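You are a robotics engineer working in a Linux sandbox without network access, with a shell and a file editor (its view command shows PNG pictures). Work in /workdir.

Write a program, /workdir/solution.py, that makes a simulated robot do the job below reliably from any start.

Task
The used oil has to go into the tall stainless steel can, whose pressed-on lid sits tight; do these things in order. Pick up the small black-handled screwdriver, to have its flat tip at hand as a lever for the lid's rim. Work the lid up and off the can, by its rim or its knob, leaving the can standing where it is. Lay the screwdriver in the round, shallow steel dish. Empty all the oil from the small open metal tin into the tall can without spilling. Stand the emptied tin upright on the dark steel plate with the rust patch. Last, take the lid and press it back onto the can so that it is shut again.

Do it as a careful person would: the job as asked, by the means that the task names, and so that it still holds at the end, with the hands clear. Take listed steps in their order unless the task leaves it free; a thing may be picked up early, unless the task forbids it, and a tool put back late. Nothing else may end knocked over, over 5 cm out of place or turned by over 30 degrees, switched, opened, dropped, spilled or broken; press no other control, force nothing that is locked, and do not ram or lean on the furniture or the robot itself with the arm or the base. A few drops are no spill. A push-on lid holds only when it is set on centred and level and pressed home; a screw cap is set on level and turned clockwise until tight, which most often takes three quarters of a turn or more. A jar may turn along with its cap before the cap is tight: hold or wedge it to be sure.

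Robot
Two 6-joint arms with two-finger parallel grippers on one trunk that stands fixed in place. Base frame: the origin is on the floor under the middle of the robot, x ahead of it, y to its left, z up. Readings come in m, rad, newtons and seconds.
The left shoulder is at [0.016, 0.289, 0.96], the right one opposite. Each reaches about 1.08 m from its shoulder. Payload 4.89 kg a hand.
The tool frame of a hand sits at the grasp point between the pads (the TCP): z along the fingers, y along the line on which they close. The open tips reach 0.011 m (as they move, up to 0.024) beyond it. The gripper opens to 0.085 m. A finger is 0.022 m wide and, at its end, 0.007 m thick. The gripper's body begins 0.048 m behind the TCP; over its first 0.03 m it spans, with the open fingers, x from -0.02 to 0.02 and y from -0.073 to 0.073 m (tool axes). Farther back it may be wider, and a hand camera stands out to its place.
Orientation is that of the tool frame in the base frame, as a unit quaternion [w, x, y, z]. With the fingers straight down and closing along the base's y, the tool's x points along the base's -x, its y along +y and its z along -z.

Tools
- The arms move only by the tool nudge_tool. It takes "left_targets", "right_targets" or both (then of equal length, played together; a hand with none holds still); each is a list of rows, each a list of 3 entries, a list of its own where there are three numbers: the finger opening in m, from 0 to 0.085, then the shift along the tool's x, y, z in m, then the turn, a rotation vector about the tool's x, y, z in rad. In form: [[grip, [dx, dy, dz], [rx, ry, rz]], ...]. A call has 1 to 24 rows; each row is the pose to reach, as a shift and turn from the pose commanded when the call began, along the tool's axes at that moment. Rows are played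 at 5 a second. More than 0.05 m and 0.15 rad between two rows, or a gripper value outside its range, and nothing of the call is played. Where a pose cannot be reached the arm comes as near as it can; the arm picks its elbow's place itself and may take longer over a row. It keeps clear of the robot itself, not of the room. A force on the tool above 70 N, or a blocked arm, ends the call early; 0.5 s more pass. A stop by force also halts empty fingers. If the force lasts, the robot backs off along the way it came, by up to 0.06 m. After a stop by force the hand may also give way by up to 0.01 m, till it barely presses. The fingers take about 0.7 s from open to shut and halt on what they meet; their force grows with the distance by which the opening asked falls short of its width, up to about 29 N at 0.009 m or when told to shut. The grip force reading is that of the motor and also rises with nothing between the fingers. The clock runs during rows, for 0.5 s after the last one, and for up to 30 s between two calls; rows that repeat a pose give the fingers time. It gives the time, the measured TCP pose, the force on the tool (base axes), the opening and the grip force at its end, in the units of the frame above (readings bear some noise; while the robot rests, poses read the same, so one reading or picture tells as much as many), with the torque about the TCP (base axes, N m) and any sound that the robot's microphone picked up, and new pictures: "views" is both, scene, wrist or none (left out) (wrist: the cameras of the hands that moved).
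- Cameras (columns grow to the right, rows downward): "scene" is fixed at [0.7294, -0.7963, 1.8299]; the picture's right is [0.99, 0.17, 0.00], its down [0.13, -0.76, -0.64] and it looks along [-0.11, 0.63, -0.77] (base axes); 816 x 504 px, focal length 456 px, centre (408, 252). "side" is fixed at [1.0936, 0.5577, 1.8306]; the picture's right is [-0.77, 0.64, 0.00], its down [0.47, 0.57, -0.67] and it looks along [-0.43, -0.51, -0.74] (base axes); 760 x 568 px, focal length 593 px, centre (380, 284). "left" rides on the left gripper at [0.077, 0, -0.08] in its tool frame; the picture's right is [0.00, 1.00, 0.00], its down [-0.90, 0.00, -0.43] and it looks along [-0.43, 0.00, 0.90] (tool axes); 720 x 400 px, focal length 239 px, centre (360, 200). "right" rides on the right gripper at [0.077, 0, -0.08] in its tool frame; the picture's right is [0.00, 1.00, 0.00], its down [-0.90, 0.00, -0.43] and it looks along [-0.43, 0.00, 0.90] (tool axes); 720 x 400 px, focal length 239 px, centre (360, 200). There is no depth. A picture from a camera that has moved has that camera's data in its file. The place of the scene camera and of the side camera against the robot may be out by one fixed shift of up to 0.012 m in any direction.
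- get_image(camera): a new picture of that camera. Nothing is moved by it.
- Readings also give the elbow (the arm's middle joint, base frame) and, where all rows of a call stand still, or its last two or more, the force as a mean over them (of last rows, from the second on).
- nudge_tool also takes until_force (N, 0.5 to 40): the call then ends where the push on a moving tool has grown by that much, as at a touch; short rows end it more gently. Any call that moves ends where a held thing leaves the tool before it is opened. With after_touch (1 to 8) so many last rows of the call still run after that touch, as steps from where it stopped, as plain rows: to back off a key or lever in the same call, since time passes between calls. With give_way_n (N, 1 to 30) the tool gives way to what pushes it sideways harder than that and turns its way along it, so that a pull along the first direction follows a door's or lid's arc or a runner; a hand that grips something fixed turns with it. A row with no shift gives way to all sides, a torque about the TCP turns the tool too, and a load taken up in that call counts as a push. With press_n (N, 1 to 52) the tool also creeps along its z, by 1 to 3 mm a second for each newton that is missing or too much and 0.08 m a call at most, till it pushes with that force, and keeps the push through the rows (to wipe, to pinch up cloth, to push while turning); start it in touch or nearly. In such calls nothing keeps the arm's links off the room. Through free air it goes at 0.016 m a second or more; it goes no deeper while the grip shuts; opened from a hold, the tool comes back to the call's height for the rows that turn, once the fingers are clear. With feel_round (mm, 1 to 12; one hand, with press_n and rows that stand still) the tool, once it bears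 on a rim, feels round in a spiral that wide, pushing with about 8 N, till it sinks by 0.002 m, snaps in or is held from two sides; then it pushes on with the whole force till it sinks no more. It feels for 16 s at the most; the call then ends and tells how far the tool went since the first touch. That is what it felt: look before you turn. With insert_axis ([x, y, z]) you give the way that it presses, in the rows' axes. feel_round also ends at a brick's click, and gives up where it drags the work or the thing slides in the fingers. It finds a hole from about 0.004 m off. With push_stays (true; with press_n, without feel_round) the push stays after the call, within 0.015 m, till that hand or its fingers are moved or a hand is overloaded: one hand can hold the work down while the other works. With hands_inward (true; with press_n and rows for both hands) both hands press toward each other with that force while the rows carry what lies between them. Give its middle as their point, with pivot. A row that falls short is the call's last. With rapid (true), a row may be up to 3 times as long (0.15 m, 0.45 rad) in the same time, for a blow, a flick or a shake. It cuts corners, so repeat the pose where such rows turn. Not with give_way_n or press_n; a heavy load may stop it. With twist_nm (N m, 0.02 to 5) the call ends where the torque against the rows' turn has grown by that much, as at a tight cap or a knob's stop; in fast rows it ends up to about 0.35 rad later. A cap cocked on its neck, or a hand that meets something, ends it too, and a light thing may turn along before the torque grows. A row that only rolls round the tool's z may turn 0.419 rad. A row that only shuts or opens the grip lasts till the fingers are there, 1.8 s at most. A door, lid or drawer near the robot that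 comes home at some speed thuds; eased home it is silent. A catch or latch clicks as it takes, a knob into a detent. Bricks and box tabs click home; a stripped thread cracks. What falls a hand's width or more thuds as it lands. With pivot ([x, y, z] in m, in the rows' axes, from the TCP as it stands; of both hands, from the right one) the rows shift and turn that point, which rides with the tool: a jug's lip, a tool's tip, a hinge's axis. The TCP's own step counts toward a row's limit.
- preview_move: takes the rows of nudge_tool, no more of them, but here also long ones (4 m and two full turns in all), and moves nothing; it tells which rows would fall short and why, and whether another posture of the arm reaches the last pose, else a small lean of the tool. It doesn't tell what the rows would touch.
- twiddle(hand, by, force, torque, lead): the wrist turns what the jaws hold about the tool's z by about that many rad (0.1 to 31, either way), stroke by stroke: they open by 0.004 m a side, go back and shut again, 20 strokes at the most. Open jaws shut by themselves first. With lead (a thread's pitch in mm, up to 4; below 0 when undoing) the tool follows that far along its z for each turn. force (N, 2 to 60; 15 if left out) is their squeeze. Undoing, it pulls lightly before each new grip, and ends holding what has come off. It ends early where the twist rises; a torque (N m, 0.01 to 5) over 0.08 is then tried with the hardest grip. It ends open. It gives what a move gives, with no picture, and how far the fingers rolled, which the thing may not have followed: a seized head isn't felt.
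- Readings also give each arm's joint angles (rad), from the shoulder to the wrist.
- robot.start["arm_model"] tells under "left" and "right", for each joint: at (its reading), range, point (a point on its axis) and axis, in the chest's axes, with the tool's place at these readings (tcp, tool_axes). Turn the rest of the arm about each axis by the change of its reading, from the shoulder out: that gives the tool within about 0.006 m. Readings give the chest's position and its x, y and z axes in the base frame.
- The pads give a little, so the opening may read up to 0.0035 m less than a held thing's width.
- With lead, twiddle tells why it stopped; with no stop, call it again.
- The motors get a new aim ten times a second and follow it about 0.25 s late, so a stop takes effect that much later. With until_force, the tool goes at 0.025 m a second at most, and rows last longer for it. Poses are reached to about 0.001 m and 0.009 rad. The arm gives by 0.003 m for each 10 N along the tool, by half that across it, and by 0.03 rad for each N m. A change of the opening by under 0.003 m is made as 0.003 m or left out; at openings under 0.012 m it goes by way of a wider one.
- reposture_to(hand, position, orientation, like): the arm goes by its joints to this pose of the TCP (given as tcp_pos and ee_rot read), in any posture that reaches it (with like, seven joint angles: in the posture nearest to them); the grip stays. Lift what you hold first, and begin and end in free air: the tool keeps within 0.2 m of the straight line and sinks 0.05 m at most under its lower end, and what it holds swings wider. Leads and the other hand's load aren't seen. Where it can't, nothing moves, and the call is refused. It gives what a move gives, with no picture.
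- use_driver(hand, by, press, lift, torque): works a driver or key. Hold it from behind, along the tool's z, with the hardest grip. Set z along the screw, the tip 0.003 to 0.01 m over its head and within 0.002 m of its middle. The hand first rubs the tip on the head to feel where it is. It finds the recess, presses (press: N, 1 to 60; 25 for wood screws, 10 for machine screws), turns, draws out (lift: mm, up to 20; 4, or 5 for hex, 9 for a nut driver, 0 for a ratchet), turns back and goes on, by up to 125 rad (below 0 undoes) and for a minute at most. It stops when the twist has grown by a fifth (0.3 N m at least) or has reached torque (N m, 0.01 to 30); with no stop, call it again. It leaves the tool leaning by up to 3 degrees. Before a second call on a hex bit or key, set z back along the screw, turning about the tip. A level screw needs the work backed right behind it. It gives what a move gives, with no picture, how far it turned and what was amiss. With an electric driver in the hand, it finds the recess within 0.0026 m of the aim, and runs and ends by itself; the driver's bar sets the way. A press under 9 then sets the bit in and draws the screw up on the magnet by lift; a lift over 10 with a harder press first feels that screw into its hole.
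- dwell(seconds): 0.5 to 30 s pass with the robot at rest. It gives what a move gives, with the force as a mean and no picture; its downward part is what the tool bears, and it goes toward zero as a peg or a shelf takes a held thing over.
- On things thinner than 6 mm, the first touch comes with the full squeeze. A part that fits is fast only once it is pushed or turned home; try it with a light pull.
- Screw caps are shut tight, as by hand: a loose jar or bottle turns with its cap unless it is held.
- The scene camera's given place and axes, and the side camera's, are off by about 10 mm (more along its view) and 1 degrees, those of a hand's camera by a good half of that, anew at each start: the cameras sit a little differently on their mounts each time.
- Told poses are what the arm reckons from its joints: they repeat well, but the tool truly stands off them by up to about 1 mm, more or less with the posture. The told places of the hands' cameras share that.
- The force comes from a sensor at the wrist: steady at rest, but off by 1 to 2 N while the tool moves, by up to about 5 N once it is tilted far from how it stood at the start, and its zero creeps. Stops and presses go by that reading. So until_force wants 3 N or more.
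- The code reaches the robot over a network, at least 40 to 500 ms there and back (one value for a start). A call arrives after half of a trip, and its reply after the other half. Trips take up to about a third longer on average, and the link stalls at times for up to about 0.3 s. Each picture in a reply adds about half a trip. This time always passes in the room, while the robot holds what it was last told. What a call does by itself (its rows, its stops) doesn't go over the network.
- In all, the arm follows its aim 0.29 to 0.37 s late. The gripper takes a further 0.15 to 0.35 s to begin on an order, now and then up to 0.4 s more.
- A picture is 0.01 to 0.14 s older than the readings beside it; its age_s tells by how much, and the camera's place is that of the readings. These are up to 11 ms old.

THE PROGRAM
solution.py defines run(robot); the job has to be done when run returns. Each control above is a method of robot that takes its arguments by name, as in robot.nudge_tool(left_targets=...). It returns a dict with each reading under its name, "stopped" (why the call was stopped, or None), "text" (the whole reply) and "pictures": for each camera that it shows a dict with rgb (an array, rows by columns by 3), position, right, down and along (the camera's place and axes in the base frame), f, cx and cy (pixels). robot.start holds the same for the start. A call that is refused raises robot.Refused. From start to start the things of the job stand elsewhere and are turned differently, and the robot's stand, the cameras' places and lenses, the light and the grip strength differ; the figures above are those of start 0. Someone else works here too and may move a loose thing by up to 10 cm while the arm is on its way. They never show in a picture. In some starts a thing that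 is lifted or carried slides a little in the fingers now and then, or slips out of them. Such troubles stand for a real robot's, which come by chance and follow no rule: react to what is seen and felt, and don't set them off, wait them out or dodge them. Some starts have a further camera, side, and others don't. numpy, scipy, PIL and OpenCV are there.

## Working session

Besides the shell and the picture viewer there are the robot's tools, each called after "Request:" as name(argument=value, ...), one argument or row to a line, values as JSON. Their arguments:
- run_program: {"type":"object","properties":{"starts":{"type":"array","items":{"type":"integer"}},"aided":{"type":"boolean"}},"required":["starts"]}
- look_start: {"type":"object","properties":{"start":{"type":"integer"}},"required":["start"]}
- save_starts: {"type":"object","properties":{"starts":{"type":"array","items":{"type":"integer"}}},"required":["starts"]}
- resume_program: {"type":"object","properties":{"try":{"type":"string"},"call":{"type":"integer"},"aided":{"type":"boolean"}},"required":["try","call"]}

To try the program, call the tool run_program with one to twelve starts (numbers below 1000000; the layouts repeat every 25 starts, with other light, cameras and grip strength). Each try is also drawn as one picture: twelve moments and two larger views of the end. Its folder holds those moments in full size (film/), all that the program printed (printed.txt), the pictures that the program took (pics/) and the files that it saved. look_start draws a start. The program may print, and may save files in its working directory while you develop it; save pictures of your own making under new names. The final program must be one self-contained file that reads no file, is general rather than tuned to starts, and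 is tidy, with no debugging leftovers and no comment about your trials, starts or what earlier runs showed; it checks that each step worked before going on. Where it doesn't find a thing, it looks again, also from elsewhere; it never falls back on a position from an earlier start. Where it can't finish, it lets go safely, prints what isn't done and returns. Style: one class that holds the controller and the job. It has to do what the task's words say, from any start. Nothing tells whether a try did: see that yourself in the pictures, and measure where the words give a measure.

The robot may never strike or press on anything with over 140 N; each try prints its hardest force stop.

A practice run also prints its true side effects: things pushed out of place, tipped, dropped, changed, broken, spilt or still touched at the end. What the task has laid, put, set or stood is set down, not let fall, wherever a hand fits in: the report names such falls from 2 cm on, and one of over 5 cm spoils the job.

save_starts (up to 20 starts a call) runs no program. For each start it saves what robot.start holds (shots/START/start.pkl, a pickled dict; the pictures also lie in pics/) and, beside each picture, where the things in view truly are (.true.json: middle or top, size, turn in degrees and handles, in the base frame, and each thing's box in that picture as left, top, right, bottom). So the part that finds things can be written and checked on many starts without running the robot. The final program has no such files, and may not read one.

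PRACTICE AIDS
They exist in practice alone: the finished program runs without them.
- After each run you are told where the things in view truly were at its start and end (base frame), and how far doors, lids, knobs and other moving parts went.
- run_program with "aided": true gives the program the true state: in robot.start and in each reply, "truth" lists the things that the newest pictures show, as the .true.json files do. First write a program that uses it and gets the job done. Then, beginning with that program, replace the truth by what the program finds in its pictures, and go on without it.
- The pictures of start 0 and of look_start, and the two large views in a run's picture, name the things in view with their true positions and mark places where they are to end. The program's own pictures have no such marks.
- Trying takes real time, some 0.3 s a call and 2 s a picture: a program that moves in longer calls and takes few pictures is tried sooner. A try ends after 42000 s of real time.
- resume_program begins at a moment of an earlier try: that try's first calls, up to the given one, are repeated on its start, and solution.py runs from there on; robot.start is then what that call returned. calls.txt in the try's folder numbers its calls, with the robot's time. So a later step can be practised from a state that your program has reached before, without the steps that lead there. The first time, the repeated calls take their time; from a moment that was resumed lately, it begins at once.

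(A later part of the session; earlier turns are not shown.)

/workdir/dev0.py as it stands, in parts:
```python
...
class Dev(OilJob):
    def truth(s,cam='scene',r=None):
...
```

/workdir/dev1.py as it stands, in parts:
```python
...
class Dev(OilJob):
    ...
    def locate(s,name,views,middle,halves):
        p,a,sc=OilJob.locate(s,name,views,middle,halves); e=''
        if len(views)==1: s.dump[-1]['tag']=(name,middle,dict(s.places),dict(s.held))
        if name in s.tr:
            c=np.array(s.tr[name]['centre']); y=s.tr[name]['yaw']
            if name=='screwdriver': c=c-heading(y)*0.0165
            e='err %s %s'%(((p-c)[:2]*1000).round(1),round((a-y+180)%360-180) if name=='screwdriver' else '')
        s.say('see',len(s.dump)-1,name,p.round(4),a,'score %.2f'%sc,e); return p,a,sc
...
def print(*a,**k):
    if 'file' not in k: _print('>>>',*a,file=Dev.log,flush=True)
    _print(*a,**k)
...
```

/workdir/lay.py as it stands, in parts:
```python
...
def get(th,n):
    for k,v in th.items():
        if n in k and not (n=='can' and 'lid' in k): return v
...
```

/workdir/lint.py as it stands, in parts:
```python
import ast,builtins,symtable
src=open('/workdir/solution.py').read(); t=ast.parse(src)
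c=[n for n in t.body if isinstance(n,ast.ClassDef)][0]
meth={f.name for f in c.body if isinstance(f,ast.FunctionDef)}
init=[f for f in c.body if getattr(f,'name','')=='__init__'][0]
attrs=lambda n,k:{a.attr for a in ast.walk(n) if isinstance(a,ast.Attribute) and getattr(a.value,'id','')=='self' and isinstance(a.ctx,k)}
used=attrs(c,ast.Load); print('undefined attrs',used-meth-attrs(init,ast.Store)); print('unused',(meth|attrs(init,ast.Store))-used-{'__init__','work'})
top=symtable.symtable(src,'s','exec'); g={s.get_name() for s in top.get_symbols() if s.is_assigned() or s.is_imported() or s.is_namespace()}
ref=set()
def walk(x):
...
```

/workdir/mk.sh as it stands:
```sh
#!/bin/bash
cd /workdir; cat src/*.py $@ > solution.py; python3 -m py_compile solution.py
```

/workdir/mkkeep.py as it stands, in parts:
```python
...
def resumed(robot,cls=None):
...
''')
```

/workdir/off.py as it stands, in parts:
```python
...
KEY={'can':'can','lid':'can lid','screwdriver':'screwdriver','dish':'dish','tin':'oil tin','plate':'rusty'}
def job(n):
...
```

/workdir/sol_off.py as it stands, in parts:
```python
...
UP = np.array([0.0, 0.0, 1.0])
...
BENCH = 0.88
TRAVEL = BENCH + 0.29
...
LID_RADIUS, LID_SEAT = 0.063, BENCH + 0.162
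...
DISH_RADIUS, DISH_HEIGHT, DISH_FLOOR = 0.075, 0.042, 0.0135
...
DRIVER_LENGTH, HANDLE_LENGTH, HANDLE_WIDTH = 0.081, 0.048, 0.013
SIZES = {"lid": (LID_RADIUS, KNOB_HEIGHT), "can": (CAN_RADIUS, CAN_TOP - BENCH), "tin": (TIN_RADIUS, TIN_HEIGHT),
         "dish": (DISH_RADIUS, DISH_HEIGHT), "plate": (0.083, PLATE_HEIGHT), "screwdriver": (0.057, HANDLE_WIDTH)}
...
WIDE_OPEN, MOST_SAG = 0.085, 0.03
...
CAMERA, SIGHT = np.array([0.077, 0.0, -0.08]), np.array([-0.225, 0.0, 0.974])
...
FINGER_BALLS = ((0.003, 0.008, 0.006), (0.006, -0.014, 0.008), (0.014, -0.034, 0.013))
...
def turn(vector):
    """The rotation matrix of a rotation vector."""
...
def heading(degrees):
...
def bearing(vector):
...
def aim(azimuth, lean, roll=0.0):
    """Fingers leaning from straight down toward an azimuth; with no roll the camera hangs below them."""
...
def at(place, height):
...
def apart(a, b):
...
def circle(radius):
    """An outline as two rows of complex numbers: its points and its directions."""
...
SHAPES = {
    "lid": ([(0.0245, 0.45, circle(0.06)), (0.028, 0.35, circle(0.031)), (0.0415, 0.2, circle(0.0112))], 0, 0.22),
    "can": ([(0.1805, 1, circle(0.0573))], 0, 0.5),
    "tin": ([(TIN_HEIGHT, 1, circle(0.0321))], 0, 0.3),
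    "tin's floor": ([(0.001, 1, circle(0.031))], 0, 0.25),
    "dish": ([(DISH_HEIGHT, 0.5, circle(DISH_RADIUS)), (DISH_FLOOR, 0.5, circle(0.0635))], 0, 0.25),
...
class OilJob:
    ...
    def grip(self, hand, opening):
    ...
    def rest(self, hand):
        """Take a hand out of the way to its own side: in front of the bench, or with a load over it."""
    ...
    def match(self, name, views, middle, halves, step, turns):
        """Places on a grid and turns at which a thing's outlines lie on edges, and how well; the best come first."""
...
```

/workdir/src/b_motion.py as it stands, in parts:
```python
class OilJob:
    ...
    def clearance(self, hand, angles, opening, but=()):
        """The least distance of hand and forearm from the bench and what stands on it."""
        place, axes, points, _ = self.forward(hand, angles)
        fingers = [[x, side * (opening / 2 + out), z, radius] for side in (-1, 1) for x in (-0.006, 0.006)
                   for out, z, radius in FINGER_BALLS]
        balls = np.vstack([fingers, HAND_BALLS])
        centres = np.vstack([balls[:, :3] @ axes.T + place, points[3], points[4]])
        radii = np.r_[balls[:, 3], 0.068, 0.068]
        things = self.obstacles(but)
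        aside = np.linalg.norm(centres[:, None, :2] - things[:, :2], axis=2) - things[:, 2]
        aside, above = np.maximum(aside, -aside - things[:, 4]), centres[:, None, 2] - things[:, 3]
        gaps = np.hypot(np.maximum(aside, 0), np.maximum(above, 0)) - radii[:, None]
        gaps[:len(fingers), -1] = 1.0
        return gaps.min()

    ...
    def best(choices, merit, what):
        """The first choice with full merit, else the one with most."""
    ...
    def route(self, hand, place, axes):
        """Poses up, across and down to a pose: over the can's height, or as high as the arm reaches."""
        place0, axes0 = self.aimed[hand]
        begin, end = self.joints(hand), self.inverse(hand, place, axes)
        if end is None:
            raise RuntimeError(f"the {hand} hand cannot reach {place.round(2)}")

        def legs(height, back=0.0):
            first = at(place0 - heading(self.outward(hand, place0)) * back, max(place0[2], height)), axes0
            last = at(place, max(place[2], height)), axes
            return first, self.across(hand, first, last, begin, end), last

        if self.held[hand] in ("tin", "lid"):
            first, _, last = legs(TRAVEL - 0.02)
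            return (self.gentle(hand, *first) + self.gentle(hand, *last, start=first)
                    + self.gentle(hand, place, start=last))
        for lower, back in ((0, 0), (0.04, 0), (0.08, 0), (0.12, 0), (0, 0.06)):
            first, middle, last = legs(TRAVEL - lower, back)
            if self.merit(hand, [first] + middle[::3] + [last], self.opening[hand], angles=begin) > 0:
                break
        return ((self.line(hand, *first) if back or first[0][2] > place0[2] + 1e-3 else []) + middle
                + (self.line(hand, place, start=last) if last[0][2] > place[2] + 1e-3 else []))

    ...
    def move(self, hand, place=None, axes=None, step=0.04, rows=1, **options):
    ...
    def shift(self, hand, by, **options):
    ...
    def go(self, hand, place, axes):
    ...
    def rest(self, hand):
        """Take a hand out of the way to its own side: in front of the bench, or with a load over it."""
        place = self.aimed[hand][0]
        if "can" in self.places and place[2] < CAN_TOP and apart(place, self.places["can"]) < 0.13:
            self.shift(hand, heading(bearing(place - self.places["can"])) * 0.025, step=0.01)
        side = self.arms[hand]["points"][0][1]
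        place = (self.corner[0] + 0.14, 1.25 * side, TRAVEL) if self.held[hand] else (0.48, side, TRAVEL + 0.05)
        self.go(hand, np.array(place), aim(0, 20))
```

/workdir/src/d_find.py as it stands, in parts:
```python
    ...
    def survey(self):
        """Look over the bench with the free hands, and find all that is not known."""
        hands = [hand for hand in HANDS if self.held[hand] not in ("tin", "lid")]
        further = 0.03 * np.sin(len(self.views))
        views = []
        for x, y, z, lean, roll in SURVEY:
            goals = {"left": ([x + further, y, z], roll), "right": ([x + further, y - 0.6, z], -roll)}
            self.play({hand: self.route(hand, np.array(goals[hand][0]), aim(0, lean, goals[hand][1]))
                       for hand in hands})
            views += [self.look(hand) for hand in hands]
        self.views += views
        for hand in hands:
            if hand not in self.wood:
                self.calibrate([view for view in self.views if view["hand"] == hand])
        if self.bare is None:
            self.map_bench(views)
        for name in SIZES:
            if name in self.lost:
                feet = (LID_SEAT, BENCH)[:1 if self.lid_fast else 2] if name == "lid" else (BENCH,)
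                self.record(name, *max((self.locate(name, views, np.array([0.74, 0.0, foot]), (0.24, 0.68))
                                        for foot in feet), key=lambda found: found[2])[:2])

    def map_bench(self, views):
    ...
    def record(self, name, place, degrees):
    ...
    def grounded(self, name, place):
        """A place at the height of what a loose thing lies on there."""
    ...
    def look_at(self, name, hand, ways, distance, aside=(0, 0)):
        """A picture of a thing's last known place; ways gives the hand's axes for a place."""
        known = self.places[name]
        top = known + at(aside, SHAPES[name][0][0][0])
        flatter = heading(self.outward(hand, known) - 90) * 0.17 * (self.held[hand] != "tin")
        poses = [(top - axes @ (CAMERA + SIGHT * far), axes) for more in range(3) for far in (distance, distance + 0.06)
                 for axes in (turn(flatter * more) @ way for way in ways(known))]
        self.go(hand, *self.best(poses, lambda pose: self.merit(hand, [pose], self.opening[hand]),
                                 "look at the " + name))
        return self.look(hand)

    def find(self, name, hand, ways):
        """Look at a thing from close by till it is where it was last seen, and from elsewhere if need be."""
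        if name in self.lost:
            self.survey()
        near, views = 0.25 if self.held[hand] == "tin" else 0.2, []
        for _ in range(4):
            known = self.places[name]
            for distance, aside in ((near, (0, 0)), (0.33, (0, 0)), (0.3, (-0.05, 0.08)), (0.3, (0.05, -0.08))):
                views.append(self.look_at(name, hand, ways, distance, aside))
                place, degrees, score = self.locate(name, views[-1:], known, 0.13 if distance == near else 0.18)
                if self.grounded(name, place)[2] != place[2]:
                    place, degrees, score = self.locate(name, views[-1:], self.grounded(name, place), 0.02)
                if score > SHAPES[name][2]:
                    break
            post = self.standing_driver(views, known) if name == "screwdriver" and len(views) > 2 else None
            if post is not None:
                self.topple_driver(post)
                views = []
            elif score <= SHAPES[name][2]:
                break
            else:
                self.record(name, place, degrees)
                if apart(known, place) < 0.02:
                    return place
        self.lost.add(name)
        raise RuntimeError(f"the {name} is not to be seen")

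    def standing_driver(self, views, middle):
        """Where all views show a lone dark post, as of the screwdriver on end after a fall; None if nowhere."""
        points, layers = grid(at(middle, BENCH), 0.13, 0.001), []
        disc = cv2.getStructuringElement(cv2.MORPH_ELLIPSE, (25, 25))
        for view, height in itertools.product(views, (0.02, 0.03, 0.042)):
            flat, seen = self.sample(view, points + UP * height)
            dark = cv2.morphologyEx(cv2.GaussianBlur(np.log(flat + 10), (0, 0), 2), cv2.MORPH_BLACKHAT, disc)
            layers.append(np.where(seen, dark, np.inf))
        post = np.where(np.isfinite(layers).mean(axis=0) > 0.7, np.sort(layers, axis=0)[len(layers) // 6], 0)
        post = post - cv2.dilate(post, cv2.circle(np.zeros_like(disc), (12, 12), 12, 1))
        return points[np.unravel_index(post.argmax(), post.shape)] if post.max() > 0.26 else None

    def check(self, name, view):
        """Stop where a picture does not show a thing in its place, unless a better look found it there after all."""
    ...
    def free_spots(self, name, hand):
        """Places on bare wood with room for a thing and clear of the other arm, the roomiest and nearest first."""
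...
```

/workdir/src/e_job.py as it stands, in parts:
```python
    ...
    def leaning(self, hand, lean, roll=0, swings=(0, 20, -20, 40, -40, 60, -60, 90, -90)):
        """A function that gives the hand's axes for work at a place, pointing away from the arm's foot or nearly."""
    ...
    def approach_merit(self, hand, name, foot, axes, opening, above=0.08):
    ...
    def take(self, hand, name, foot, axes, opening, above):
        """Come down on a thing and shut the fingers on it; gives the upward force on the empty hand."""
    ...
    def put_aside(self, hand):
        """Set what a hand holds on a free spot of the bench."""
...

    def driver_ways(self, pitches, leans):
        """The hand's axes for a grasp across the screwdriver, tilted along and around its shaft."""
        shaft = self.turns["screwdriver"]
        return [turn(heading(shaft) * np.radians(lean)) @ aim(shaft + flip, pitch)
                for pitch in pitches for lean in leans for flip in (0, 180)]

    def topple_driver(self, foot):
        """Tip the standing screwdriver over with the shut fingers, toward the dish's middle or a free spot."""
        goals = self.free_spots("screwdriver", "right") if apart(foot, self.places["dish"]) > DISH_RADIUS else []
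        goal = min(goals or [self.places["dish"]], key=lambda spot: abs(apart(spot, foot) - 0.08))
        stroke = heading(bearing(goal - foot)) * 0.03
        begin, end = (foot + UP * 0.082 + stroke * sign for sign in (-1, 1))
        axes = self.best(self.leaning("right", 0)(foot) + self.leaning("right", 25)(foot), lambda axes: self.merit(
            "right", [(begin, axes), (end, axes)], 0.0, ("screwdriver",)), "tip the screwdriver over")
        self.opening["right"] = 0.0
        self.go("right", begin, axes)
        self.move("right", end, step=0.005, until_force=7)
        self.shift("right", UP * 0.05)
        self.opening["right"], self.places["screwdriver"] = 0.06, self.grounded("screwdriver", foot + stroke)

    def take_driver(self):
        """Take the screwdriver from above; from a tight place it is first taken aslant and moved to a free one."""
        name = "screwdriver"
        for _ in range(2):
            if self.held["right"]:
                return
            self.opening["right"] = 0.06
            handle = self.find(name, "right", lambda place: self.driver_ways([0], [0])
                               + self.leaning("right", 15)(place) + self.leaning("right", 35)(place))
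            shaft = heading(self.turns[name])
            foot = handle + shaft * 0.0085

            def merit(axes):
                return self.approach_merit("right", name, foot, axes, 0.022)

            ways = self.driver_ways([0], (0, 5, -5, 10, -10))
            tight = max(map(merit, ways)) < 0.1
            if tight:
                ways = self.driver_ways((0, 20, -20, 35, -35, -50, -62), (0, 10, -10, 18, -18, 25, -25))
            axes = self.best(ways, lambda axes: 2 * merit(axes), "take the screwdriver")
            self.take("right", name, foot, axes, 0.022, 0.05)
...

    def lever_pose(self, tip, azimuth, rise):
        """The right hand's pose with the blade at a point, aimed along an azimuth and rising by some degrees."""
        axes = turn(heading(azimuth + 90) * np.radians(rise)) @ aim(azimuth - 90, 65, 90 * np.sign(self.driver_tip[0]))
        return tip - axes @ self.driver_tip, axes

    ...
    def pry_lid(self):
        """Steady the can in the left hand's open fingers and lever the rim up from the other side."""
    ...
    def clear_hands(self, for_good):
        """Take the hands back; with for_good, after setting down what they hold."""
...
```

View /workdir/start0/pics/000_scene.png

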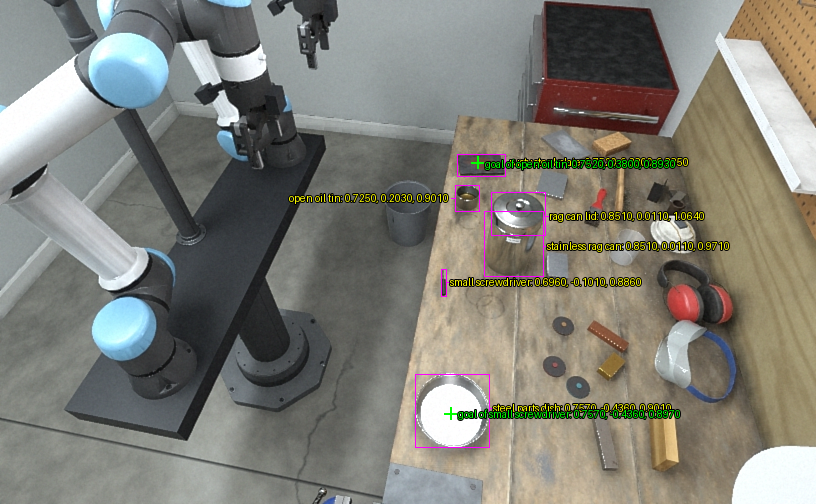

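```bash
cd /workdir && cp -r src src_bak_061 && python3 - <<'E'
import re
def sub(f,a,b):
    t=open(f).read(); assert t.count(a)==1,(f,a,t.count(a)); open(f,'w').write(t.replace(a,b))
B,D,E_='src/b_motion.py','src/d_find.py','src/e_job.py'
# load in clearance
sub(B,'''        """The least distance of hand and forearm from the bench and what stands on it."""''',
'''        """The least distance of hand, forearm and a held blade from the bench and what stands on it."""''')
sub(B,'''                   for out, z, radius in FINGER_BALLS]
''','''                   for out, z, radius in FINGER_BALLS]
        if self.held[hand] == "screwdriver":
            fingers.append([*self.driver_tip, 0.002])
''')
sub(B,'''        """Poses up, across and down to a pose: over the can's height, or as high as the arm reaches."""''',
'''        """Poses up, across and down to a pose: over the can's height, or as high as the arm reaches.

        The screwdriver is carried low where the way is free, so that it would not fall far.
        """''')
sub(B,'''        for lower, back in ((0, 0), (0.04, 0), (0.08, 0), (0.12, 0), (0, 0.06)):
            first, middle, last = legs(TRAVEL - lower, back)
            if self.merit(hand, [first] + middle[::3] + [last], self.opening[hand], angles=begin) > 0:
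                break
''','''        low = ((0.19, 0, 0.7), (0.12, 0, 0.7)) if self.held[hand] else ()
        for lower, back, enough in low + ((0, 0, 0), (0.04, 0, 0), (0.08, 0, 0), (0.12, 0, 0), (0, 0.06, 0)):
            first, middle, last = legs(TRAVEL - lower, back)
            if self.merit(hand, [first] + middle[::2] + [last], self.opening[hand], angles=begin) > enough:
                break
''')
sub(B,'''        place = (self.corner[0] + 0.14, 1.25 * side, TRAVEL) if self.held[hand] else (0.48, side, TRAVEL + 0.05)
''','''        place = (self.corner[0] + 0.19, 1.15 * side, TRAVEL - 0.07) if self.held[hand] else (0.48, side, TRAVEL + 0.05)
''')
# looks
sub(D,'''        poses = [(top - axes @ (CAMERA + SIGHT * far), axes) for more in range(3) for far in (distance, distance + 0.06)
                 for axes in (turn(flatter * more) @ way for way in ways(known))]
''','''        poses = [(top - axes @ (CAMERA + SIGHT * (distance + back)), axes) for more in range(3)
                 for back in (0, 0.06, 0.12) for axes in (turn(flatter * more) @ way for way in ways(known))]
''')
sub(D,'''            post = self.standing_driver(views, known) if name == "screwdriver" and len(views) > 2 else None
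''','''            doubtful = name == "screwdriver" and len(views) > 2 and score < 0.42
            post = self.standing_driver(views, known) if doubtful else None
''')
sub(D,'''        post = post - cv2.dilate(post, cv2.circle(np.zeros_like(disc), (12, 12), 12, 1))
''','''        post = post - cv2.dilate(post, cv2.circle(np.zeros_like(disc), (12, 12), 12, 1))
        for mirror in ("can", "tin"):
            post[np.linalg.norm((points - self.places[mirror])[..., :2], axis=2) < SIZES[mirror][0] + 0.015] = 0
''')
# job
t=open(E_).read()
i=t.index('    def driver_ways('); j=t.index('    def lever_pose(')
t=t[:i]+'''    def driver_ways(self, pitches, leans):
        """The hand's axes for a grasp across the screwdriver, tilted along and around its shaft."""
        shaft = self.turns["screwdriver"]
        return [turn(heading(shaft) * np.radians(lean)) @ aim(shaft + flip, pitch)
                for lean in leans for pitch in pitches for flip in (0, 180)]

    def nudge_driver(self, choices, what):
        """Push the screwdriver with the shut fingers; a choice is their axes, where they begin and their stroke."""
        def merit(choice):
            axes, begin, stroke = choice
            poses = [(begin + UP * 0.05, axes)] + [(begin + stroke * share, axes) for share in np.linspace(0, 1, 5)]
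            return 4 * self.merit("right", poses, 0.0, ("screwdriver",))

        axes, begin, stroke = self.best(choices, merit, what)
        self.opening["right"] = 0.0
        self.go("right", begin + UP * 0.05, axes)
        if not self.move("right", begin, step=0.01, until_force=7):
            self.shift("right", stroke, step=0.005, until_force=7)
        self.shift("right", UP * 0.06)
        self.opening["right"] = 0.06
        self.places["screwdriver"] = self.grounded("screwdriver", self.places["screwdriver"] + stroke * 0.8)

    def topple_driver(self, foot):
        """Tip the standing screwdriver over, toward the dish's middle or a free spot."""
        goals = self.free_spots("screwdriver", "right") if apart(foot, self.places["dish"]) > DISH_RADIUS else []
        goal = min(goals or [self.places["dish"]], key=lambda spot: abs(apart(spot, foot) - 0.08))
        stroke = heading(bearing(goal - foot)) * 0.06
        self.places["screwdriver"] = foot
        self.nudge_driver([(axes, foot + UP * 0.082 - stroke / 2, stroke) for lean in (0, 25)
                           for axes in self.leaning("right", lean)(foot)], "tip the screwdriver over")

    def shove_driver(self):
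        """Push the screwdriver lengthwise away from the can, beside which the open fingers have no room."""
        handle, shaft, choices = self.places["screwdriver"], heading(self.turns["screwdriver"]), []
        away = np.cross(UP, shaft) * np.sign(np.cross(shaft, handle - self.places["can"])[2])
        for way, reach in ((shaft, HANDLE_LENGTH / 2), (-shaft, DRIVER_LENGTH - HANDLE_LENGTH / 2)):
            goal = handle + way * 0.08
            free = goal[0] > self.corner[0] + 0.05 and all(
                apart(goal, self.places[other]) > SIZES[other][0] + 0.02 for other in ("can", "tin", "dish"))
            for lean, aside, roll in itertools.product((15, 25, 35), (0, 0.004, 0.008), (0, 180)) if free else ():
                axes = aim(bearing(-away), lean, roll)
                tips = handle - way * (reach + 0.018) + away * aside + UP * (0.002 + 0.011 * np.sin(np.radians(lean)))
                choices.append((axes, tips - axes[:, 2] * 0.024, way * 0.09))
        self.nudge_driver(choices, "get at the screwdriver")

    def take_driver(self):
        """Take the screwdriver from above; from a tight place it is first taken aslant, or pushed, to a free one."""
        name = "screwdriver"
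        for _ in range(3):
            if self.held["right"]:
                return
            self.opening["right"] = 0.06
            handle = self.find(name, "right",
                               lambda place: self.driver_ways([0], [0]) + self.leaning("right", 15)(place))
            shaft = heading(self.turns[name])
            foot = handle + shaft * 0.0085

            def merit(axes):
                return 2 * self.approach_merit("right", name, foot, axes, 0.022)

            upright = self.driver_ways([0], (0, 5, -5, 10, -10))
            tight = max(map(merit, upright)) < 0.2
            ways = self.driver_ways((0, 20, -20, 35, -35, -50, -62), (0, 10, -10, 16, -16)) if tight else upright
            if tight and handle[2] == BENCH and max(map(merit, ways)) < 0.1:
                self.shove_driver()
                continue
            axes = self.best(ways, merit, "take the screwdriver")
            self.take("right", name, foot, axes, 0.022, 0.05)
            tip = handle + shaft * (DRIVER_LENGTH - HANDLE_LENGTH / 2) + UP * HANDLE_WIDTH / 2
            self.driver_tip = axes.T @ (tip - self.aimed["right"][0])
            self.driver_used = tight
            self.shift("right", UP * 0.05, step=0.015)
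            if tight:
                self.put_aside("right")
        if not self.held["right"]:
            raise RuntimeError("there is no room to take the screwdriver well")

'''+t[j:]
open(E_,'w').write(t)
E
./mk.sh && python3 lint.py; sed -n 60,140p chain.py; cat rnd.py; cat runs/052_start120/calls.txt | sed -n 30,70p | cut -c1-150
```

```text
undefined attrs set()
unused set()
undefined names set()
unused globals set()
long lines []
            if i%2==0 and who not in('pry_lid','lever_once'):
                (a,ra),(b,rb)=s.balls('left'),s.balls('right')
                s.near=min(s.near,(round((np.linalg.norm(a[:,None]-b,axis=2)-ra[:,None]-rb).min(),3),who))
        if bad: s.msg.append('off-path %s %s %d'%(who,'/'.join(paths),bad))
        s.rows+=n
        return touch
Fake.dwell=lambda s,seconds:None
def things(n):
    th=truth(n); T={}
    for k,v in KEY.items():
        t=get(th,v); c=np.array(t['centre']); T[k]=(at(c,LID_SEAT if k=='lid' else BENCH)-(heading(t['yaw'])*0.0165 if k=='screwdriver' else 0),t['yaw'])
    return T
def maps():
    try: return pickle.load(open('maps.pkl','rb'))
    except FileNotFoundError: pass
    M={}
    for d in sorted(glob.glob('runs/0[23]*_start*'),reverse=True):
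        n=int(d.split('start')[-1])%25
        if n not in M and os.path.exists(d+'/views.pkl'):
            try: _,s,V,T=cal(d); M[n]=(s.bare,s.corner)
            except Exception as e: pass
    pickle.dump(M,open('maps.pkl','wb')); return M
def go(T,bare,corner,tag):
    s=Sim(Fake()); s.setup(T,bare,corner)
    import builtins,sol_off
    sol_off.print=lambda *a:s.msg.append(a[0]) if 'is done' not in a[0] else None
    t=time.time(); s.work()
    m=list(dict.fromkeys(s.msg))
    print(tag,'rows',s.rows,'near %.3f %s'%s.near,'clr %.3f %s'%s.clear,'%.0fs'%(time.time()-t),'|',' | '.join(m),flush=True); return s
if __name__=='__main__':
    M=maps(); print(sorted(M))
    for n in map(int,sys.argv[1:]) if sys.argv[1:] else range(25):
        go(things(n),*M.get(n,M[0]),'%2d'%n)
from chain import *
M=maps()
def layout(k):
    g=np.random.default_rng(k); m=int(g.integers(24)); bare,corner=M[m]; x0=corner[0]
    R={'can':(0.09,0.26,-0.16,0.26),'screwdriver':(0.03,0.22,-0.4,0.0),'dish':(0.07,0.23,-0.58,-0.2),'tin':(0.04,0.23,-0.02,0.4),'plate':(0.05,0.24,0.26,0.6)}
    while 1:
        T={n:(np.array([x0+g.uniform(a,b),g.uniform(c,d),BENCH]),g.uniform(-180,180)) for n,(a,b,c,d) in R.items()}
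        if all(apart(T[a][0],T[b][0])>SIZES[a][0]+SIZES[b][0]+(0.04 if 'tin' in(a,b) else 0.005) for a,b in itertools.combinations(T,2)) and T['can'][0][0]<0.9: break
    T['lid']=(at(T['can'][0],LID_SEAT),0)
    return T,bare,corner
if __name__=='__main__':
  for k in range(int(sys.argv[1]),int(sys.argv[2])):
    T,bare,corner=layout(k)
    go(T,bare,corner,'%3d '%k+' '.join('%s(%.2f %.2f)'%(n[0],*T[n][0][:2]) for n in T if n!='lid'))
30 54.2 s nudge_tool
31 57.0 s nudge_tool
32 58.0 s dwell
33 59.8 s nudge_tool
34 61.4 s nudge_tool
35 66.1 s nudge_tool
36 70.3 s nudge_tool
37 74.1 s nudge_tool
38 75.2 s dwell
39 75.3 s get_image
40 81.8 s nudge_tool
41 82.9 s dwell
42 83.0 s get_image
43 87.3 s nudge_tool
44 88.3 s dwell
45 88.4 s get_image
46 94.2 s nudge_tool
47 97.0 s nudge_tool
48 98.0 s dwell
49 99.8 s nudge_tool
50 101.2 s nudge_tool
51 102.2 s nudge_tool
52 103.5 s nudge_tool
53 107.3 s nudge_tool
54 111.5 s nudge_tool
55 112.6 s dwell
56 112.7 s get_image
57 117.0 s nudge_tool
58 118.1 s dwell
59 118.2 s get_image
60 123.7 s nudge_tool
61 124.8 s dwell
62 124.9 s get_image
63 130.2 s nudge_tool
64 131.2 s dwell
65 131.3 s get_image
66 133.9 s nudge_tool
67 137.5 s nudge_tool
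68 141.7 s nudge_tool
69 142.8 s dwell
70 142.9 s get_image
```

```bash
cd /workdir && python3 - <<'E'
def sub(f,a,b):
    t=open(f).read(); assert t.count(a)==1,(f,a,t.count(a)); open(f,'w').write(t.replace(a,b))
B='src/b_motion.py'
sub(B,'''        fingers = [[x, side * (opening / 2 + out), z, radius] for side in (-1, 1) for x in (-0.006, 0.006)
                   for out, z, radius in FINGER_BALLS]
''','''        longer = 0.01 * (1 - (opening / WIDE_OPEN) ** 2)
        fingers = [[x, side * (opening / 2 + out), z + longer, radius] for side in (-1, 1) for x in (-0.006, 0.006)
                   for out, z, radius in FINGER_BALLS]
''')
E
cat > tg.py <<'E'
from off import *
import collections
rng=np.random.default_rng(0); C=collections.defaultdict(list)
class Stop(Exception): pass
for k in range(150):
    n=k%25; s=job(n); th=truth(n)
    for nm,key in KEY.items():
        c=get(th,key)['centre']; s.places[nm]=at(c,LID_SEAT if nm=='lid' else BENCH)
    s.corner=np.array([min(s.places[o][0] for o in('screwdriver','tin'))-0.045,0.6,BENCH])
    while True:
        r=rng.uniform(0.066,0.13); h=s.places['can']+heading(rng.uniform(170,350))*r; a=rng.uniform(0,360)
        ends=[h+heading(a)*t for t in np.linspace(-0.024,0.057,9)]
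        if min(apart(e,s.places['can']) for e in ends)>0.065 and all(min(apart(e,s.places[o]) for e in ends)>SIZES[o][0]+0.01 for o in('tin','dish')) and h[0]>s.corner[0]+0.03: break
    s.turns['screwdriver']=a; s.places['screwdriver']=h; foot=h+heading(a)*0.0085
    m=lambda ax:s.approach_merit('right','screwdriver',foot,ax,0.022)
    res='none'
    if max(map(m,s.driver_ways([0],(0,5,-5,10,-10))))>=0.1: res='plain'
    else:
        for L in ((0,),(10,-10),(16,-16)):
            if any(m(ax)>0.05 for ax in s.driver_ways((0,20,-20,35,-35,-50,-62),L)): res=L[0]; break
    if res=='none':
        def go(*a): raise Stop
        s.go=go
        try: s.shove_driver()
        except Stop: res='shove'
        except RuntimeError: print(k,(h-s.places['can']).round(3),round(a),s.places['can'],s.corner[0])
    C[res].append(round(r,3))
for k,v in C.items(): print(k,len(v),np.percentile(v,(0,50,100)))
E
nproc; (python3 tg.py > v/tg.txt &) ; sleep 2; python3 chain.py | cut -c1-220; cat v/tg.txt
```

```text
2
[0, 1, 2, 3, 4, 5, 6, 7, 8, 9, 10, 11, 12, 13, 14, 15, 16, 17, 18, 19, 20, 21, 22, 23]
 0 rows 778 near 0.177 look_at clr 0.009 take left 1s | 
 1 rows 790 near 0.176 look_at clr 0.009 take left 1s | 
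 2 rows 766 near 0.169 look_at clr 0.009 take left 1s | 
 3 rows 777 near 0.183 look_at clr 0.009 take left 1s | 
 4 rows 855 near 0.173 look_at clr 0.009 take left 1s | 
 5 rows 817 near 0.188 look_at clr 0.008 take right 1s | 
 6 rows 774 near 0.169 look_at clr 0.009 take left 1s | 
 7 rows 789 near 0.184 look_at clr 0.009 take left 1s | 
 8 rows 766 near 0.169 look_at clr 0.009 take left 1s | 
 9 rows 806 near 0.172 rest clr 0.009 take left 1s | 
10 rows 764 near 0.169 look_at clr 0.009 take left 1s | 
11 rows 876 near 0.184 look_at clr 0.009 take left 1s | 
12 rows 893 near 0.177 look_at clr 0.009 take left 2s | 
13 rows 837 near 0.141 look_at clr 0.009 take left 1s | 
14 rows 778 near 0.154 look_at clr 0.009 take left 1s | 
15 rows 866 near 0.165 rest clr 0.009 take left 1s | 
16 rows 798 near 0.146 look_at clr 0.009 take left 1s | 
17 rows 808 near 0.163 shut_can clr 0.009 take left 1s | 
18 rows 797 near 0.176 look_at clr 0.009 take left 1s | 
19 rows 812 near 0.176 look_at clr 0.009 take left 1s | 
20 rows 827 near 0.169 look_at clr 0.009 take left 1s | 
21 rows 753 near 0.169 look_at clr 0.009 take left 1s | 
22 rows 767 near 0.191 look_at clr 0.009 take left 2s | 
23 rows 797 near 0.177 look_at clr 0.009 take left 1s | 
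24 rows 784 near 0.169 look_at clr 0.009 take left 1s | 
0 [ 0.054 -0.09   0.   ] 196 [0.851 0.011 0.88 ] 0.6509999999999999
2 [-0.035 -0.078  0.   ] 10 [0.804 0.1   0.88 ] 0.6819999999999999
15 [ 0.121 -0.034  0.   ] 5 [ 0.779 -0.039  0.88 ] 0.602
25 [ 0.068 -0.063  0.   ] 226 [0.851 0.011 0.88 ] 0.6509999999999999
27 [ 0.083 -0.063  0.   ] 52 [0.804 0.1   0.88 ] 0.6819999999999999
46 [ 0.104 -0.049  0.   ] 46 [0.81  0.115 0.88 ] 0.6699999999999999
50 [ 0.074 -0.022  0.   ] 288 [0.851 0.011 0.88 ] 0.6509999999999999
52 [ 0.097 -0.047  0.   ] 23 [0.804 0.1   0.88 ] 0.6819999999999999
75 [ 0.064 -0.044  0.   ] 203 [0.851 0.011 0.88 ] 0.6509999999999999
87 [ 0.074 -0.027  0.   ] 59 [ 0.79  -0.003  0.88 ] 0.6499999999999999
95 [ 0.109 -0.026  0.   ] 207 [0.775 0.071 0.88 ] 0.6559999999999999
104 [ 0.076 -0.02   0.   ] 242 [0.706 0.235 0.88 ] 0.572
116 [ 0.073 -0.058  0.   ] 29 [0.72 0.07 0.88] 0.5419999999999999
127 [ 0.044 -0.072  0.   ] 205 [0.804 0.1   0.88 ] 0.6819999999999999
140 [ 0.043 -0.062  0.   ] 241 [ 0.779 -0.039  0.88 ] 0.602
149 [ 0.104 -0.06   0.   ] 27 [0.804 0.091 0.88 ] 0.5569999999999999
none 16 [0.075  0.0925 0.125 ]
plain 33 [0.105 0.122 0.13 ]
0 59 [0.078 0.104 0.127]
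shove 21 [0.069 0.081 0.103]
16 10 [0.084  0.1045 0.13  ]
10 11 [0.081 0.093 0.129]
```

```bash
cd /workdir && sed -i 's/apart(goal, self.places\[other\]) > SIZES\[other\]\[0\] + 0.02 for/apart(goal, self.places[other]) > SIZES[other][0] + 0.012 for/' src/e_job.py && python3 mkkeep.py 120 && cat > dev6.py <<'E'
def run(robot):
    s=resumed(robot)
    try:
        s.opening['right']=0.06; s.grip('right',0.06); s.clear_hands(False) if 0 else None
        for i in range(3):
            try: s.take_driver(); break
            except RuntimeError as e: print('take',e); s.clear_hands(False)
        s.pry_lid(); s.rest('right')
    finally: pickle.dump(s.dump,open('views.pkl','wb')); pickle.dump((s.mount,s.wood),open('mount.pkl','wb'))
E
./mk.sh dev1.py keep.py dev6.py
```

```text
(no output)
```

Request:
resume_program(
  try="052_start120",
  call=66,
  aided=true,
)

```text
start 120: the program crashed; ended at 191 s after 32 calls; force stops 0; side effects: small driver on the floor; picture: runs/062_start120/film.png
truly, at the start (base frame, m): small screwdriver middle [0.701, -0.106, 0.886], turned -29.0 degrees; stainless rag can middle [0.775, 0.071, 0.971], turned 65.0 degrees; steel parts dish middle [0.773, -0.248, 0.901], turned -26.0 degrees; open oil tin middle [0.748, 0.211, 0.901], turned 70.0 degrees; rusty steel plate middle [0.783, 0.361, 0.885], turned 84.0 degrees; rag can lid middle [0.775, 0.071, 1.064], turned 65.0 degrees
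truly, at the end (base frame, m): small screwdriver middle [0.634, -0.279, 0.007], turned -169.0 degrees; stainless rag can middle [0.775, 0.071, 0.971], turned 65.0 degrees; steel parts dish middle [0.773, -0.248, 0.901], turned -26.0 degrees; open oil tin middle [0.748, 0.211, 0.901], turned 70.0 degrees; rusty steel plate middle [0.783, 0.361, 0.885], turned 84.0 degrees; rag can lid middle [0.775, 0.071, 1.064], turned 65.0 degrees; aluminium workpiece middle [0.58, -0.715, 1.023], turned -90.0 degrees; vice jaw middle [0.568, -0.713, 0.955], slid to -0.0004 (shut -0.036, open 0.07); vice handle middle [0.474, -0.712, 0.933], turned to -39.4 degrees (shut 0.0, open 360.0); vice tommy bar middle [0.471, -0.67, 0.882], slid to -0.0 (shut 0.0, open 0.132)
truly, parts that move: vice jaw slides from -36 (shut) to 70 (open) mm: -0.4 at the start, -0.4 to -0.4 on the way, -0.4 at the end; vice tommy bar slides from 0 (shut) to 132 (open) mm: -0 at the start, -0 to -0 on the way, -0 at the end; vice handle turns from 0 (shut) to 360 (open) degrees: -39.4 at the start, -39.4 to -39.4 on the way, -39.4 at the end
take there is no safe way to look at the screwdriver
take there is no safe way to look at the screwdriver
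take there is no safe way to look at the screwdriver
Traceback (most recent call last):
  File "solution.py", line 1276, in run
    s.pry_lid(); s.rest('right')
    ~~~~~~~~~^^
  File "solution.py", line 953, in pry_lid
    azimuth = self.best((120, 110, 130, 100, 140, 90), merit, "lever the lid")
  File "solution.py", line 1232, in best
    c=OilJob.best(choices,merit,what); m=merit(c)
  File "solution.py", line 297, in best
    value = merit(choice)
  File "solution.py", line 947, in merit
    poses = [lever(azimuth, 0.15, TRAVEL), lever(azimuth, 0.06, LID_SEAT), lever(azimuth, 0.06, LID_SEAT, 17)]
             ~~~~~^^^^^^^^^^^^^^^^^^^^^^^
  File "solution.py", line 944, in lever
    return self.lever_pose(at(self.places["can"] - heading(azimuth) * radius, height), azimuth, rise)
           ~~~~~~~~~~~~~~~^^^^^^^^^^^^^^^^^^^^^^^^^^^^^^^^^^^^^^^^^^^^^^^^^^^^^^^^^^^^^^^^^^^^^^^^^^^
  File "solution.py", line 931, in lever_pose
    axes = turn(heading(azimuth + 90) * np.radians(rise)) @ aim(azimuth - 90, 65, 90 * np.sign(self.driver_tip[0]))
                                                                                               ~~~~~~~~~~~~~~~^^^
TypeError: 'NoneType' object is not subscriptable
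```

```bash
cd /workdir && cat runs/062_start120/log.txt | cut -c1-200; cat runs/062_start120/calls.txt | tail -36
```

```text
161.3 see 9 lid [0.7752 0.0728 1.042 ] 0.0 score 0.38 err [0.2 1.8] 
161.3 see 9 tin [0.7481 0.2124 0.88  ] 0.0 score 0.58 err [0.1 1.4] 
161.3 see 9 dish [ 0.7744 -0.2469  0.88  ] 0.0 score 0.48 err [1.4 1.1] 
161.3 see 9 plate [0.7806 0.3624 0.88  ] 84.0 score 0.43 err [-2.4  1.4] 
161.3 see 9 screwdriver [0.9111 0.5786 0.88  ] 33.0 score 0.04 err [260.9 854.4] -158
>>> take there is no safe way to look at the screwdriver
>>> take there is no safe way to look at the screwdriver
>>> take there is no safe way to look at the screwdriver
63 130.4 s nudge_tool
64 131.5 s dwell
65 131.6 s get_image
66 134.2 s nudge_tool
67 135.4 s nudge_tool
68 137.9 s nudge_tool
69 139.0 s dwell
70 139.1 s get_image
71 140.3 s dwell
72 140.4 s get_image
73 142.6 s nudge_tool
74 143.7 s dwell
75 143.8 s get_image
76 144.9 s dwell
77 145.0 s get_image
78 148.9 s nudge_tool
79 149.9 s dwell
80 150.0 s get_image
81 151.2 s dwell
82 151.3 s get_image
83 154.1 s nudge_tool
84 155.2 s dwell
85 155.3 s get_image
86 156.4 s dwell
87 156.5 s get_image
88 159.0 s nudge_tool
89 160.1 s dwell
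90 160.1 s get_image
91 161.3 s dwell
92 161.4 s get_image
93 181.0 s nudge_tool
94 185.8 s nudge_tool
95 187.3 s nudge_tool
96 188.3 s nudge_tool
97 189.7 s nudge_tool
98 190.7 s nudge_tool
```

View /workdir/runs/062_start120/film.png

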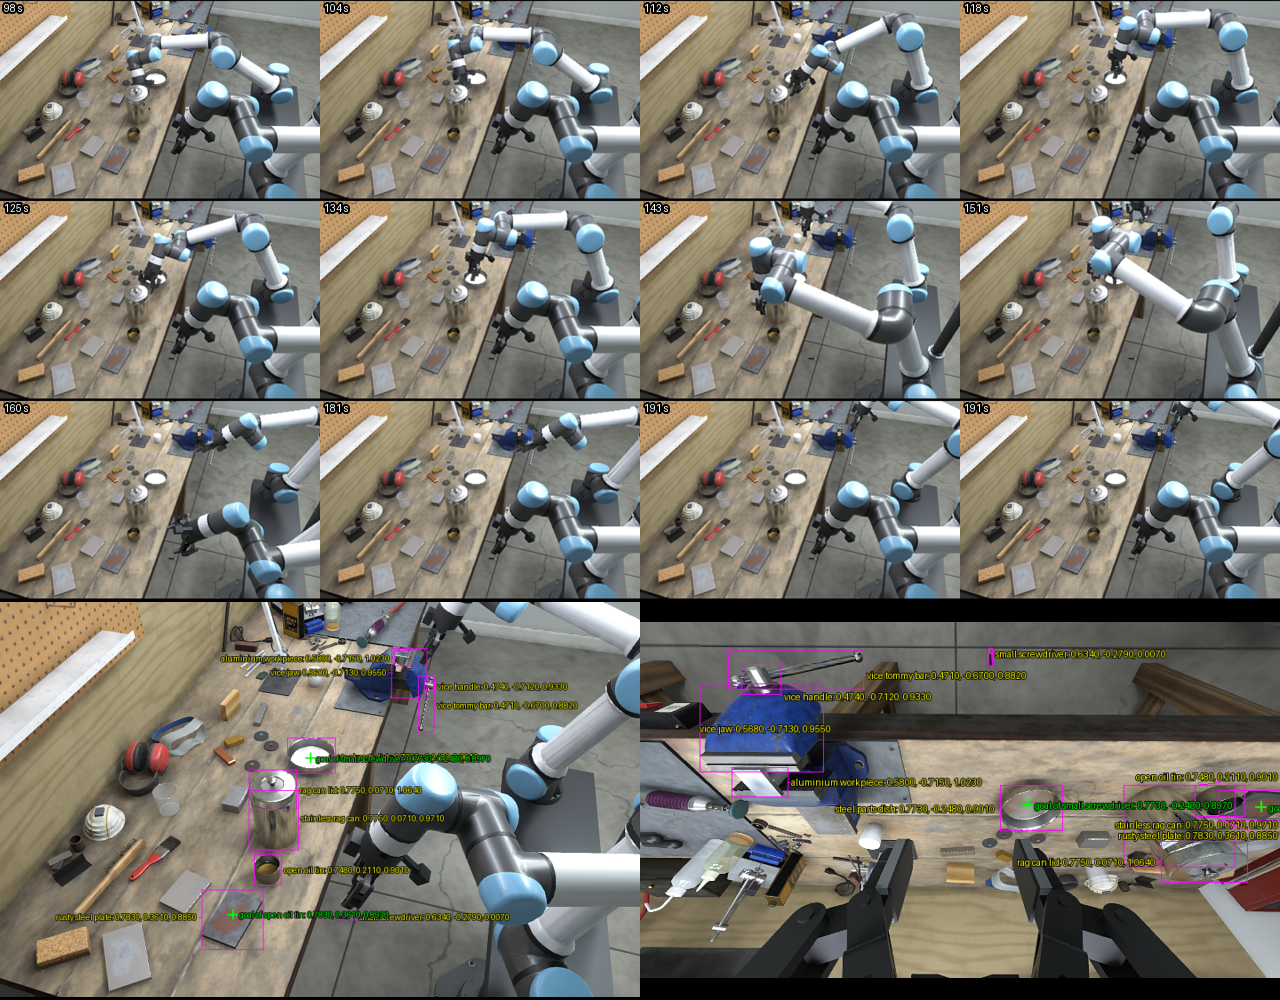

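```bash
cd /workdir && python3 - <<'E'
import glob,re,collections,numpy as np
C=collections.defaultdict(list)
for f in glob.glob('runs/0[345]*/log.txt'):
    for l in open(f):
        m=re.match(r'\S+ see 9 (\w+) .*score (\S+)',l)
        if m: C[m[1]].append(float(m[2]))
for k,v in C.items(): print(k,len(v),np.sort(v)[:8],np.median(v))
E
```

```text
lid 68 [0.24 0.27 0.27 0.28 0.28 0.28 0.28 0.28] 0.36
tin 68 [0.51 0.51 0.52 0.52 0.52 0.52 0.52 0.54] 0.63
dish 68 [0.46 0.46 0.47 0.47 0.47 0.48 0.48 0.48] 0.52
plate 68 [0.29 0.31 0.32 0.32 0.34 0.34 0.34 0.34] 0.4
screwdriver 68 [0.03 0.06 0.06 0.19 0.26 0.27 0.27 0.27] 0.45
```

```bash
cd /workdir && python3 - <<'E'
def sub(f,a,b):
    t=open(f).read(); assert t.count(a)==1,(f,a,t.count(a)); open(f,'w').write(t.replace(a,b))
sub('src/d_find.py','''                self.record(name, *max((self.locate(name, views, np.array([0.74, 0.0, foot]), (0.24, 0.68))
                                        for foot in feet), key=lambda found: found[2])[:2])
''','''                place, degrees, score = max((self.locate(name, views, np.array([0.74, 0.0, foot]), (0.24, 0.68))
                                             for foot in feet), key=lambda found: found[2])
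                self.record(name, place, degrees)
                if score < 0.5 * SHAPES[name][2]:
                    self.lost.add(name)
''')
E
./mk.sh dev1.py keep.py dev6.py
```

```text
(no output)
```

Request:
resume_program(
  try="052_start120",
  call=45,
  aided=true,
)

```text
start 120: the program crashed; ended at 204 s after 54 calls; force stops 0; side effects: none; picture: runs/063_start120/film.png
truly, at the start (base frame, m): small screwdriver middle [0.701, -0.106, 0.886], turned -29.0 degrees; stainless rag can middle [0.775, 0.071, 0.971], turned 65.0 degrees; steel parts dish middle [0.773, -0.248, 0.901], turned -26.0 degrees; open oil tin middle [0.748, 0.211, 0.901], turned 70.0 degrees; rusty steel plate middle [0.783, 0.361, 0.885], turned 84.0 degrees; rag can lid middle [0.775, 0.071, 1.064], turned 65.0 degrees
truly, at the end (base frame, m): small screwdriver middle [0.84, -0.029, 0.887], turned -18.0 degrees; stainless rag can middle [0.775, 0.071, 0.971], turned 65.0 degrees; steel parts dish middle [0.773, -0.248, 0.901], turned -26.0 degrees; open oil tin middle [0.748, 0.211, 0.901], turned 70.0 degrees; rusty steel plate middle [0.783, 0.361, 0.885], turned 84.0 degrees; rag can lid middle [0.775, 0.071, 1.064], turned 65.0 degrees; rough steel block middle [0.93, -0.01, 0.895], turned -90.0 degrees; coarse buffing disc middle [0.945, -0.175, 0.885], turned -90.0 degrees; tarnished copper bar middle [1.045, -0.188, 0.888], turned -33.0 degrees; medium buffing disc middle [0.922, -0.285, 0.885], turned -90.0 degrees; plastic rinsing cup middle [1.105, 0.07, 0.918], turned -90.0 degrees; tarnished brass block middle [1.045, -0.265, 0.89], turned -128.0 degrees; fine buffing disc middle [0.972, -0.325, 0.885], turned -90.0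 degrees; oil brush middle [1.055, 0.25, 0.886], turned -107.0 degrees; bright steel plate middle [0.925, 0.325, 0.886], turned -101.0 degrees; safety goggles middle [1.225, -0.23, 0.917], turned -114.0 degrees
truly, parts that move: vice jaw slides from -36 (shut) to 70 (open) mm: -0.4 at the start, -0.4 to -0.4 on the way, -0.4 at the end; vice handle turns from 0 (shut) to 360 (open) degrees: -39.4 at the start, -39.4 to -39.4 on the way, -39.4 at the end; vice tommy bar slides from 0 (shut) to 132 (open) mm: -0 at the start, -0 to -0 on the way, -0 at the end
take the screwdriver slipped out of the right hand
Traceback (most recent call last):
  File "solution.py", line 1279, in run
    s.pry_lid(); s.rest('right')
    ~~~~~~~~~^^
  File "solution.py", line 959, in pry_lid
    self.go("right", *lever(azimuth, 0.15, TRAVEL - 0.02))
    ~~~~~~~^^^^^^^^^^^^^^^^^^^^^^^^^^^^^^^^^^^^^^^^^^^^^^^
  File "solution.py", line 393, in go
    self.play({hand: self.route(hand, place, axes)})
    ~~~~~~~~~^^^^^^^^^^^^^^^^^^^^^^^^^^^^^^^^^^^^^^^
  File "solution.py", line 1248, in play
    try: st=OilJob.play(s,paths,**k)
            ~~~~~~~~~~~^^^^^^^^^^^^^
  File "solution.py", line 372, in play
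    self.note(self.robot.nudge_tool(**targets, **options))
    ~~~~~~~~~^^^^^^^^^^^^^^^^^^^^^^^^^^^^^^^^^^^^^^^^^^^^^
  File "solution.py", line 1210, in note
    OilJob.note(s,r)
    ~~~~~~~~~~~^^^^^
  File "solution.py", line 196, in note
    raise RuntimeError(f"the {name} slipped out of the {hand} hand")
RuntimeError: the screwdriver slipped out of the right hand
```

```bash
cd /workdir && cat runs/063_start120/log.txt | cut -c1-200; cat runs/063_start120/calls.txt | tail -30
```

```text
117.7 see 9 lid [0.7751 0.0728 1.042 ] 0.0 score 0.39 err [0.1 1.8] 
117.7 see 9 tin [0.7481 0.2124 0.88  ] 0.0 score 0.58 err [0.1 1.4] 
117.7 see 9 dish [ 0.7742 -0.2472  0.88  ] 0.0 score 0.49 err [1.2 0.8] 
117.7 see 9 plate [0.7804 0.3625 0.88  ] 84.0 score 0.43 err [-2.6  1.5] 
117.7 see 9 screwdriver [ 0.7524 -0.0101  0.88  ] 340.0 score 0.21 err [0.9 1.3] 0
138.9 see 10 screwdriver [ 0.7525 -0.0109  0.88  ] 339.0 score 0.54 err [1.  0.4] -1
156.3 see 11 screwdriver [ 0.8269 -0.0361  0.88  ] 338.0 score 0.46 err [-0.7  1. ] -1
165.9     Fz right -0.2
167.4 took screwdriver [ 0.8346 -0.0413  0.9066] 0.0128 F0 -0.2
167.4     STOP stopped in row 4 (right hand): the held thing left the tool; the commanded pose is now the measured one
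169.0   ERR the screwdriver slipped out of the right hand {'right': (array([ 0.834, -0.041,  0.956]), array([ 0.835, -0.041,  0.956]), array([ 0.28,  0.94,  0.67,  1.67,  1.5 , -2.47]))}
169.0 time_s: 169.0
left_tcp_pos: [0.4999, 0.3996, 1.2003]
left_ee_rot: [0.115, 0.882, 0.277, 0.364]
left_ft_force: [0.6, 0.7, 0.9]
left_wrist_torque: [-0.05, 0.2, -0.12]
left_finger_gap: 0.0853
left_grip_force: 0.1
left_joint angles: [-0.445, -0.578, 0.0, 2.176, 2.33, 1.26, -2.859]
left_elbow: [-0.1459, 0.3141, 1.3159]
right_tcp_pos: [0.8348, -0.0414, 0.9564]
right_ee_rot: [-0.042, 0.98, -0.192, 0.01]
right_ft_force: [0.4, 0.6, -0.7]
right_wrist_torque: [-0.07, 0.07, -0.01]
right_finger_gap: 0.0
right_grip_force: 19.8
right_joint angles: [0.279, 0.944, 0.0, 0.67, 1.67, 1.504, -2.473]
right_elbow: [
>>> take the screwdriver slipped out of the right hand
188.8 see 12 screwdriver [ 0.8269 -0.0304  0.88  ] 340.0 score 0.35 err [-0.6  1. ] 0
198.5     Fz right 0.1
200.3 took screwdriver [ 0.8343 -0.0353  0.9059] 0.0128 F0 0.1
201.8     ['heard: thud']
201.8     STOP stopped in row 5 (right hand): the held thing left the tool; the commanded pose is now the measured one
203.6   ERR the screwdriver slipped out of the right hand {'right': (array([ 0.859, -0.108,  1.154]), array([ 0.835, -0.038,  1.055]), array([ 0.28,  0.94,  0.45,  1.48,  1.5 , -2.33]))}
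203.6 time_s: 203.6
left_tcp_pos: [0.48, 0.4204, 1.2196]
left_ee_rot: [0.173, 0.002, 0.985, -0.001]
left_ft_force: [-0.2, 0.0, 0.2]
left_wrist_torque: [0.03, 0.0, -0.05]
left_finger_gap: 0.0853
left_grip_force: 0.2
left_joint angles: [-0.412, -0.415, 0.0, 1.815, 1.719, 1.431, -0.393]
left_elbow: [-0.094, 0.3451, 1.3489]
right_tcp_pos: [0.8351, -0.0376, 1.0547]
right_ee_rot: [-0.057, 0.964, -0.258, 0.023]
right_ft_force: [0.9, 0.5, -0.6]
right_wrist_torque: [-0.07, 0.13, -0.01]
right_finger_gap: 0.0
right_grip_force: 20.5
right_joint angles: [0.281, 0.935, 0.0, 0.449, 1.484, 1.497, -2.334]
right_elbo
70 117.7 s dwell
71 117.8 s get_image
72 137.8 s nudge_tool
73 138.9 s dwell
74 139.0 s get_image
75 144.0 s nudge_tool
76 146.7 s nudge_tool
77 151.1 s nudge_tool
78 152.3 s nudge_tool
79 155.2 s nudge_tool
80 156.3 s dwell
81 156.4 s get_image
82 162.1 s nudge_tool
83 164.8 s nudge_tool
84 165.9 s dwell
85 167.4 s nudge_tool
86 169.0 s nudge_tool
87 173.7 s nudge_tool
88 175.1 s nudge_tool
89 180.7 s nudge_tool
90 183.3 s nudge_tool
91 187.7 s nudge_tool
92 188.8 s dwell
93 188.9 s get_image
94 194.7 s nudge_tool
95 197.4 s nudge_tool
96 198.5 s dwell
97 200.3 s nudge_tool
98 201.8 s nudge_tool
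99 203.6 s nudge_tool
```

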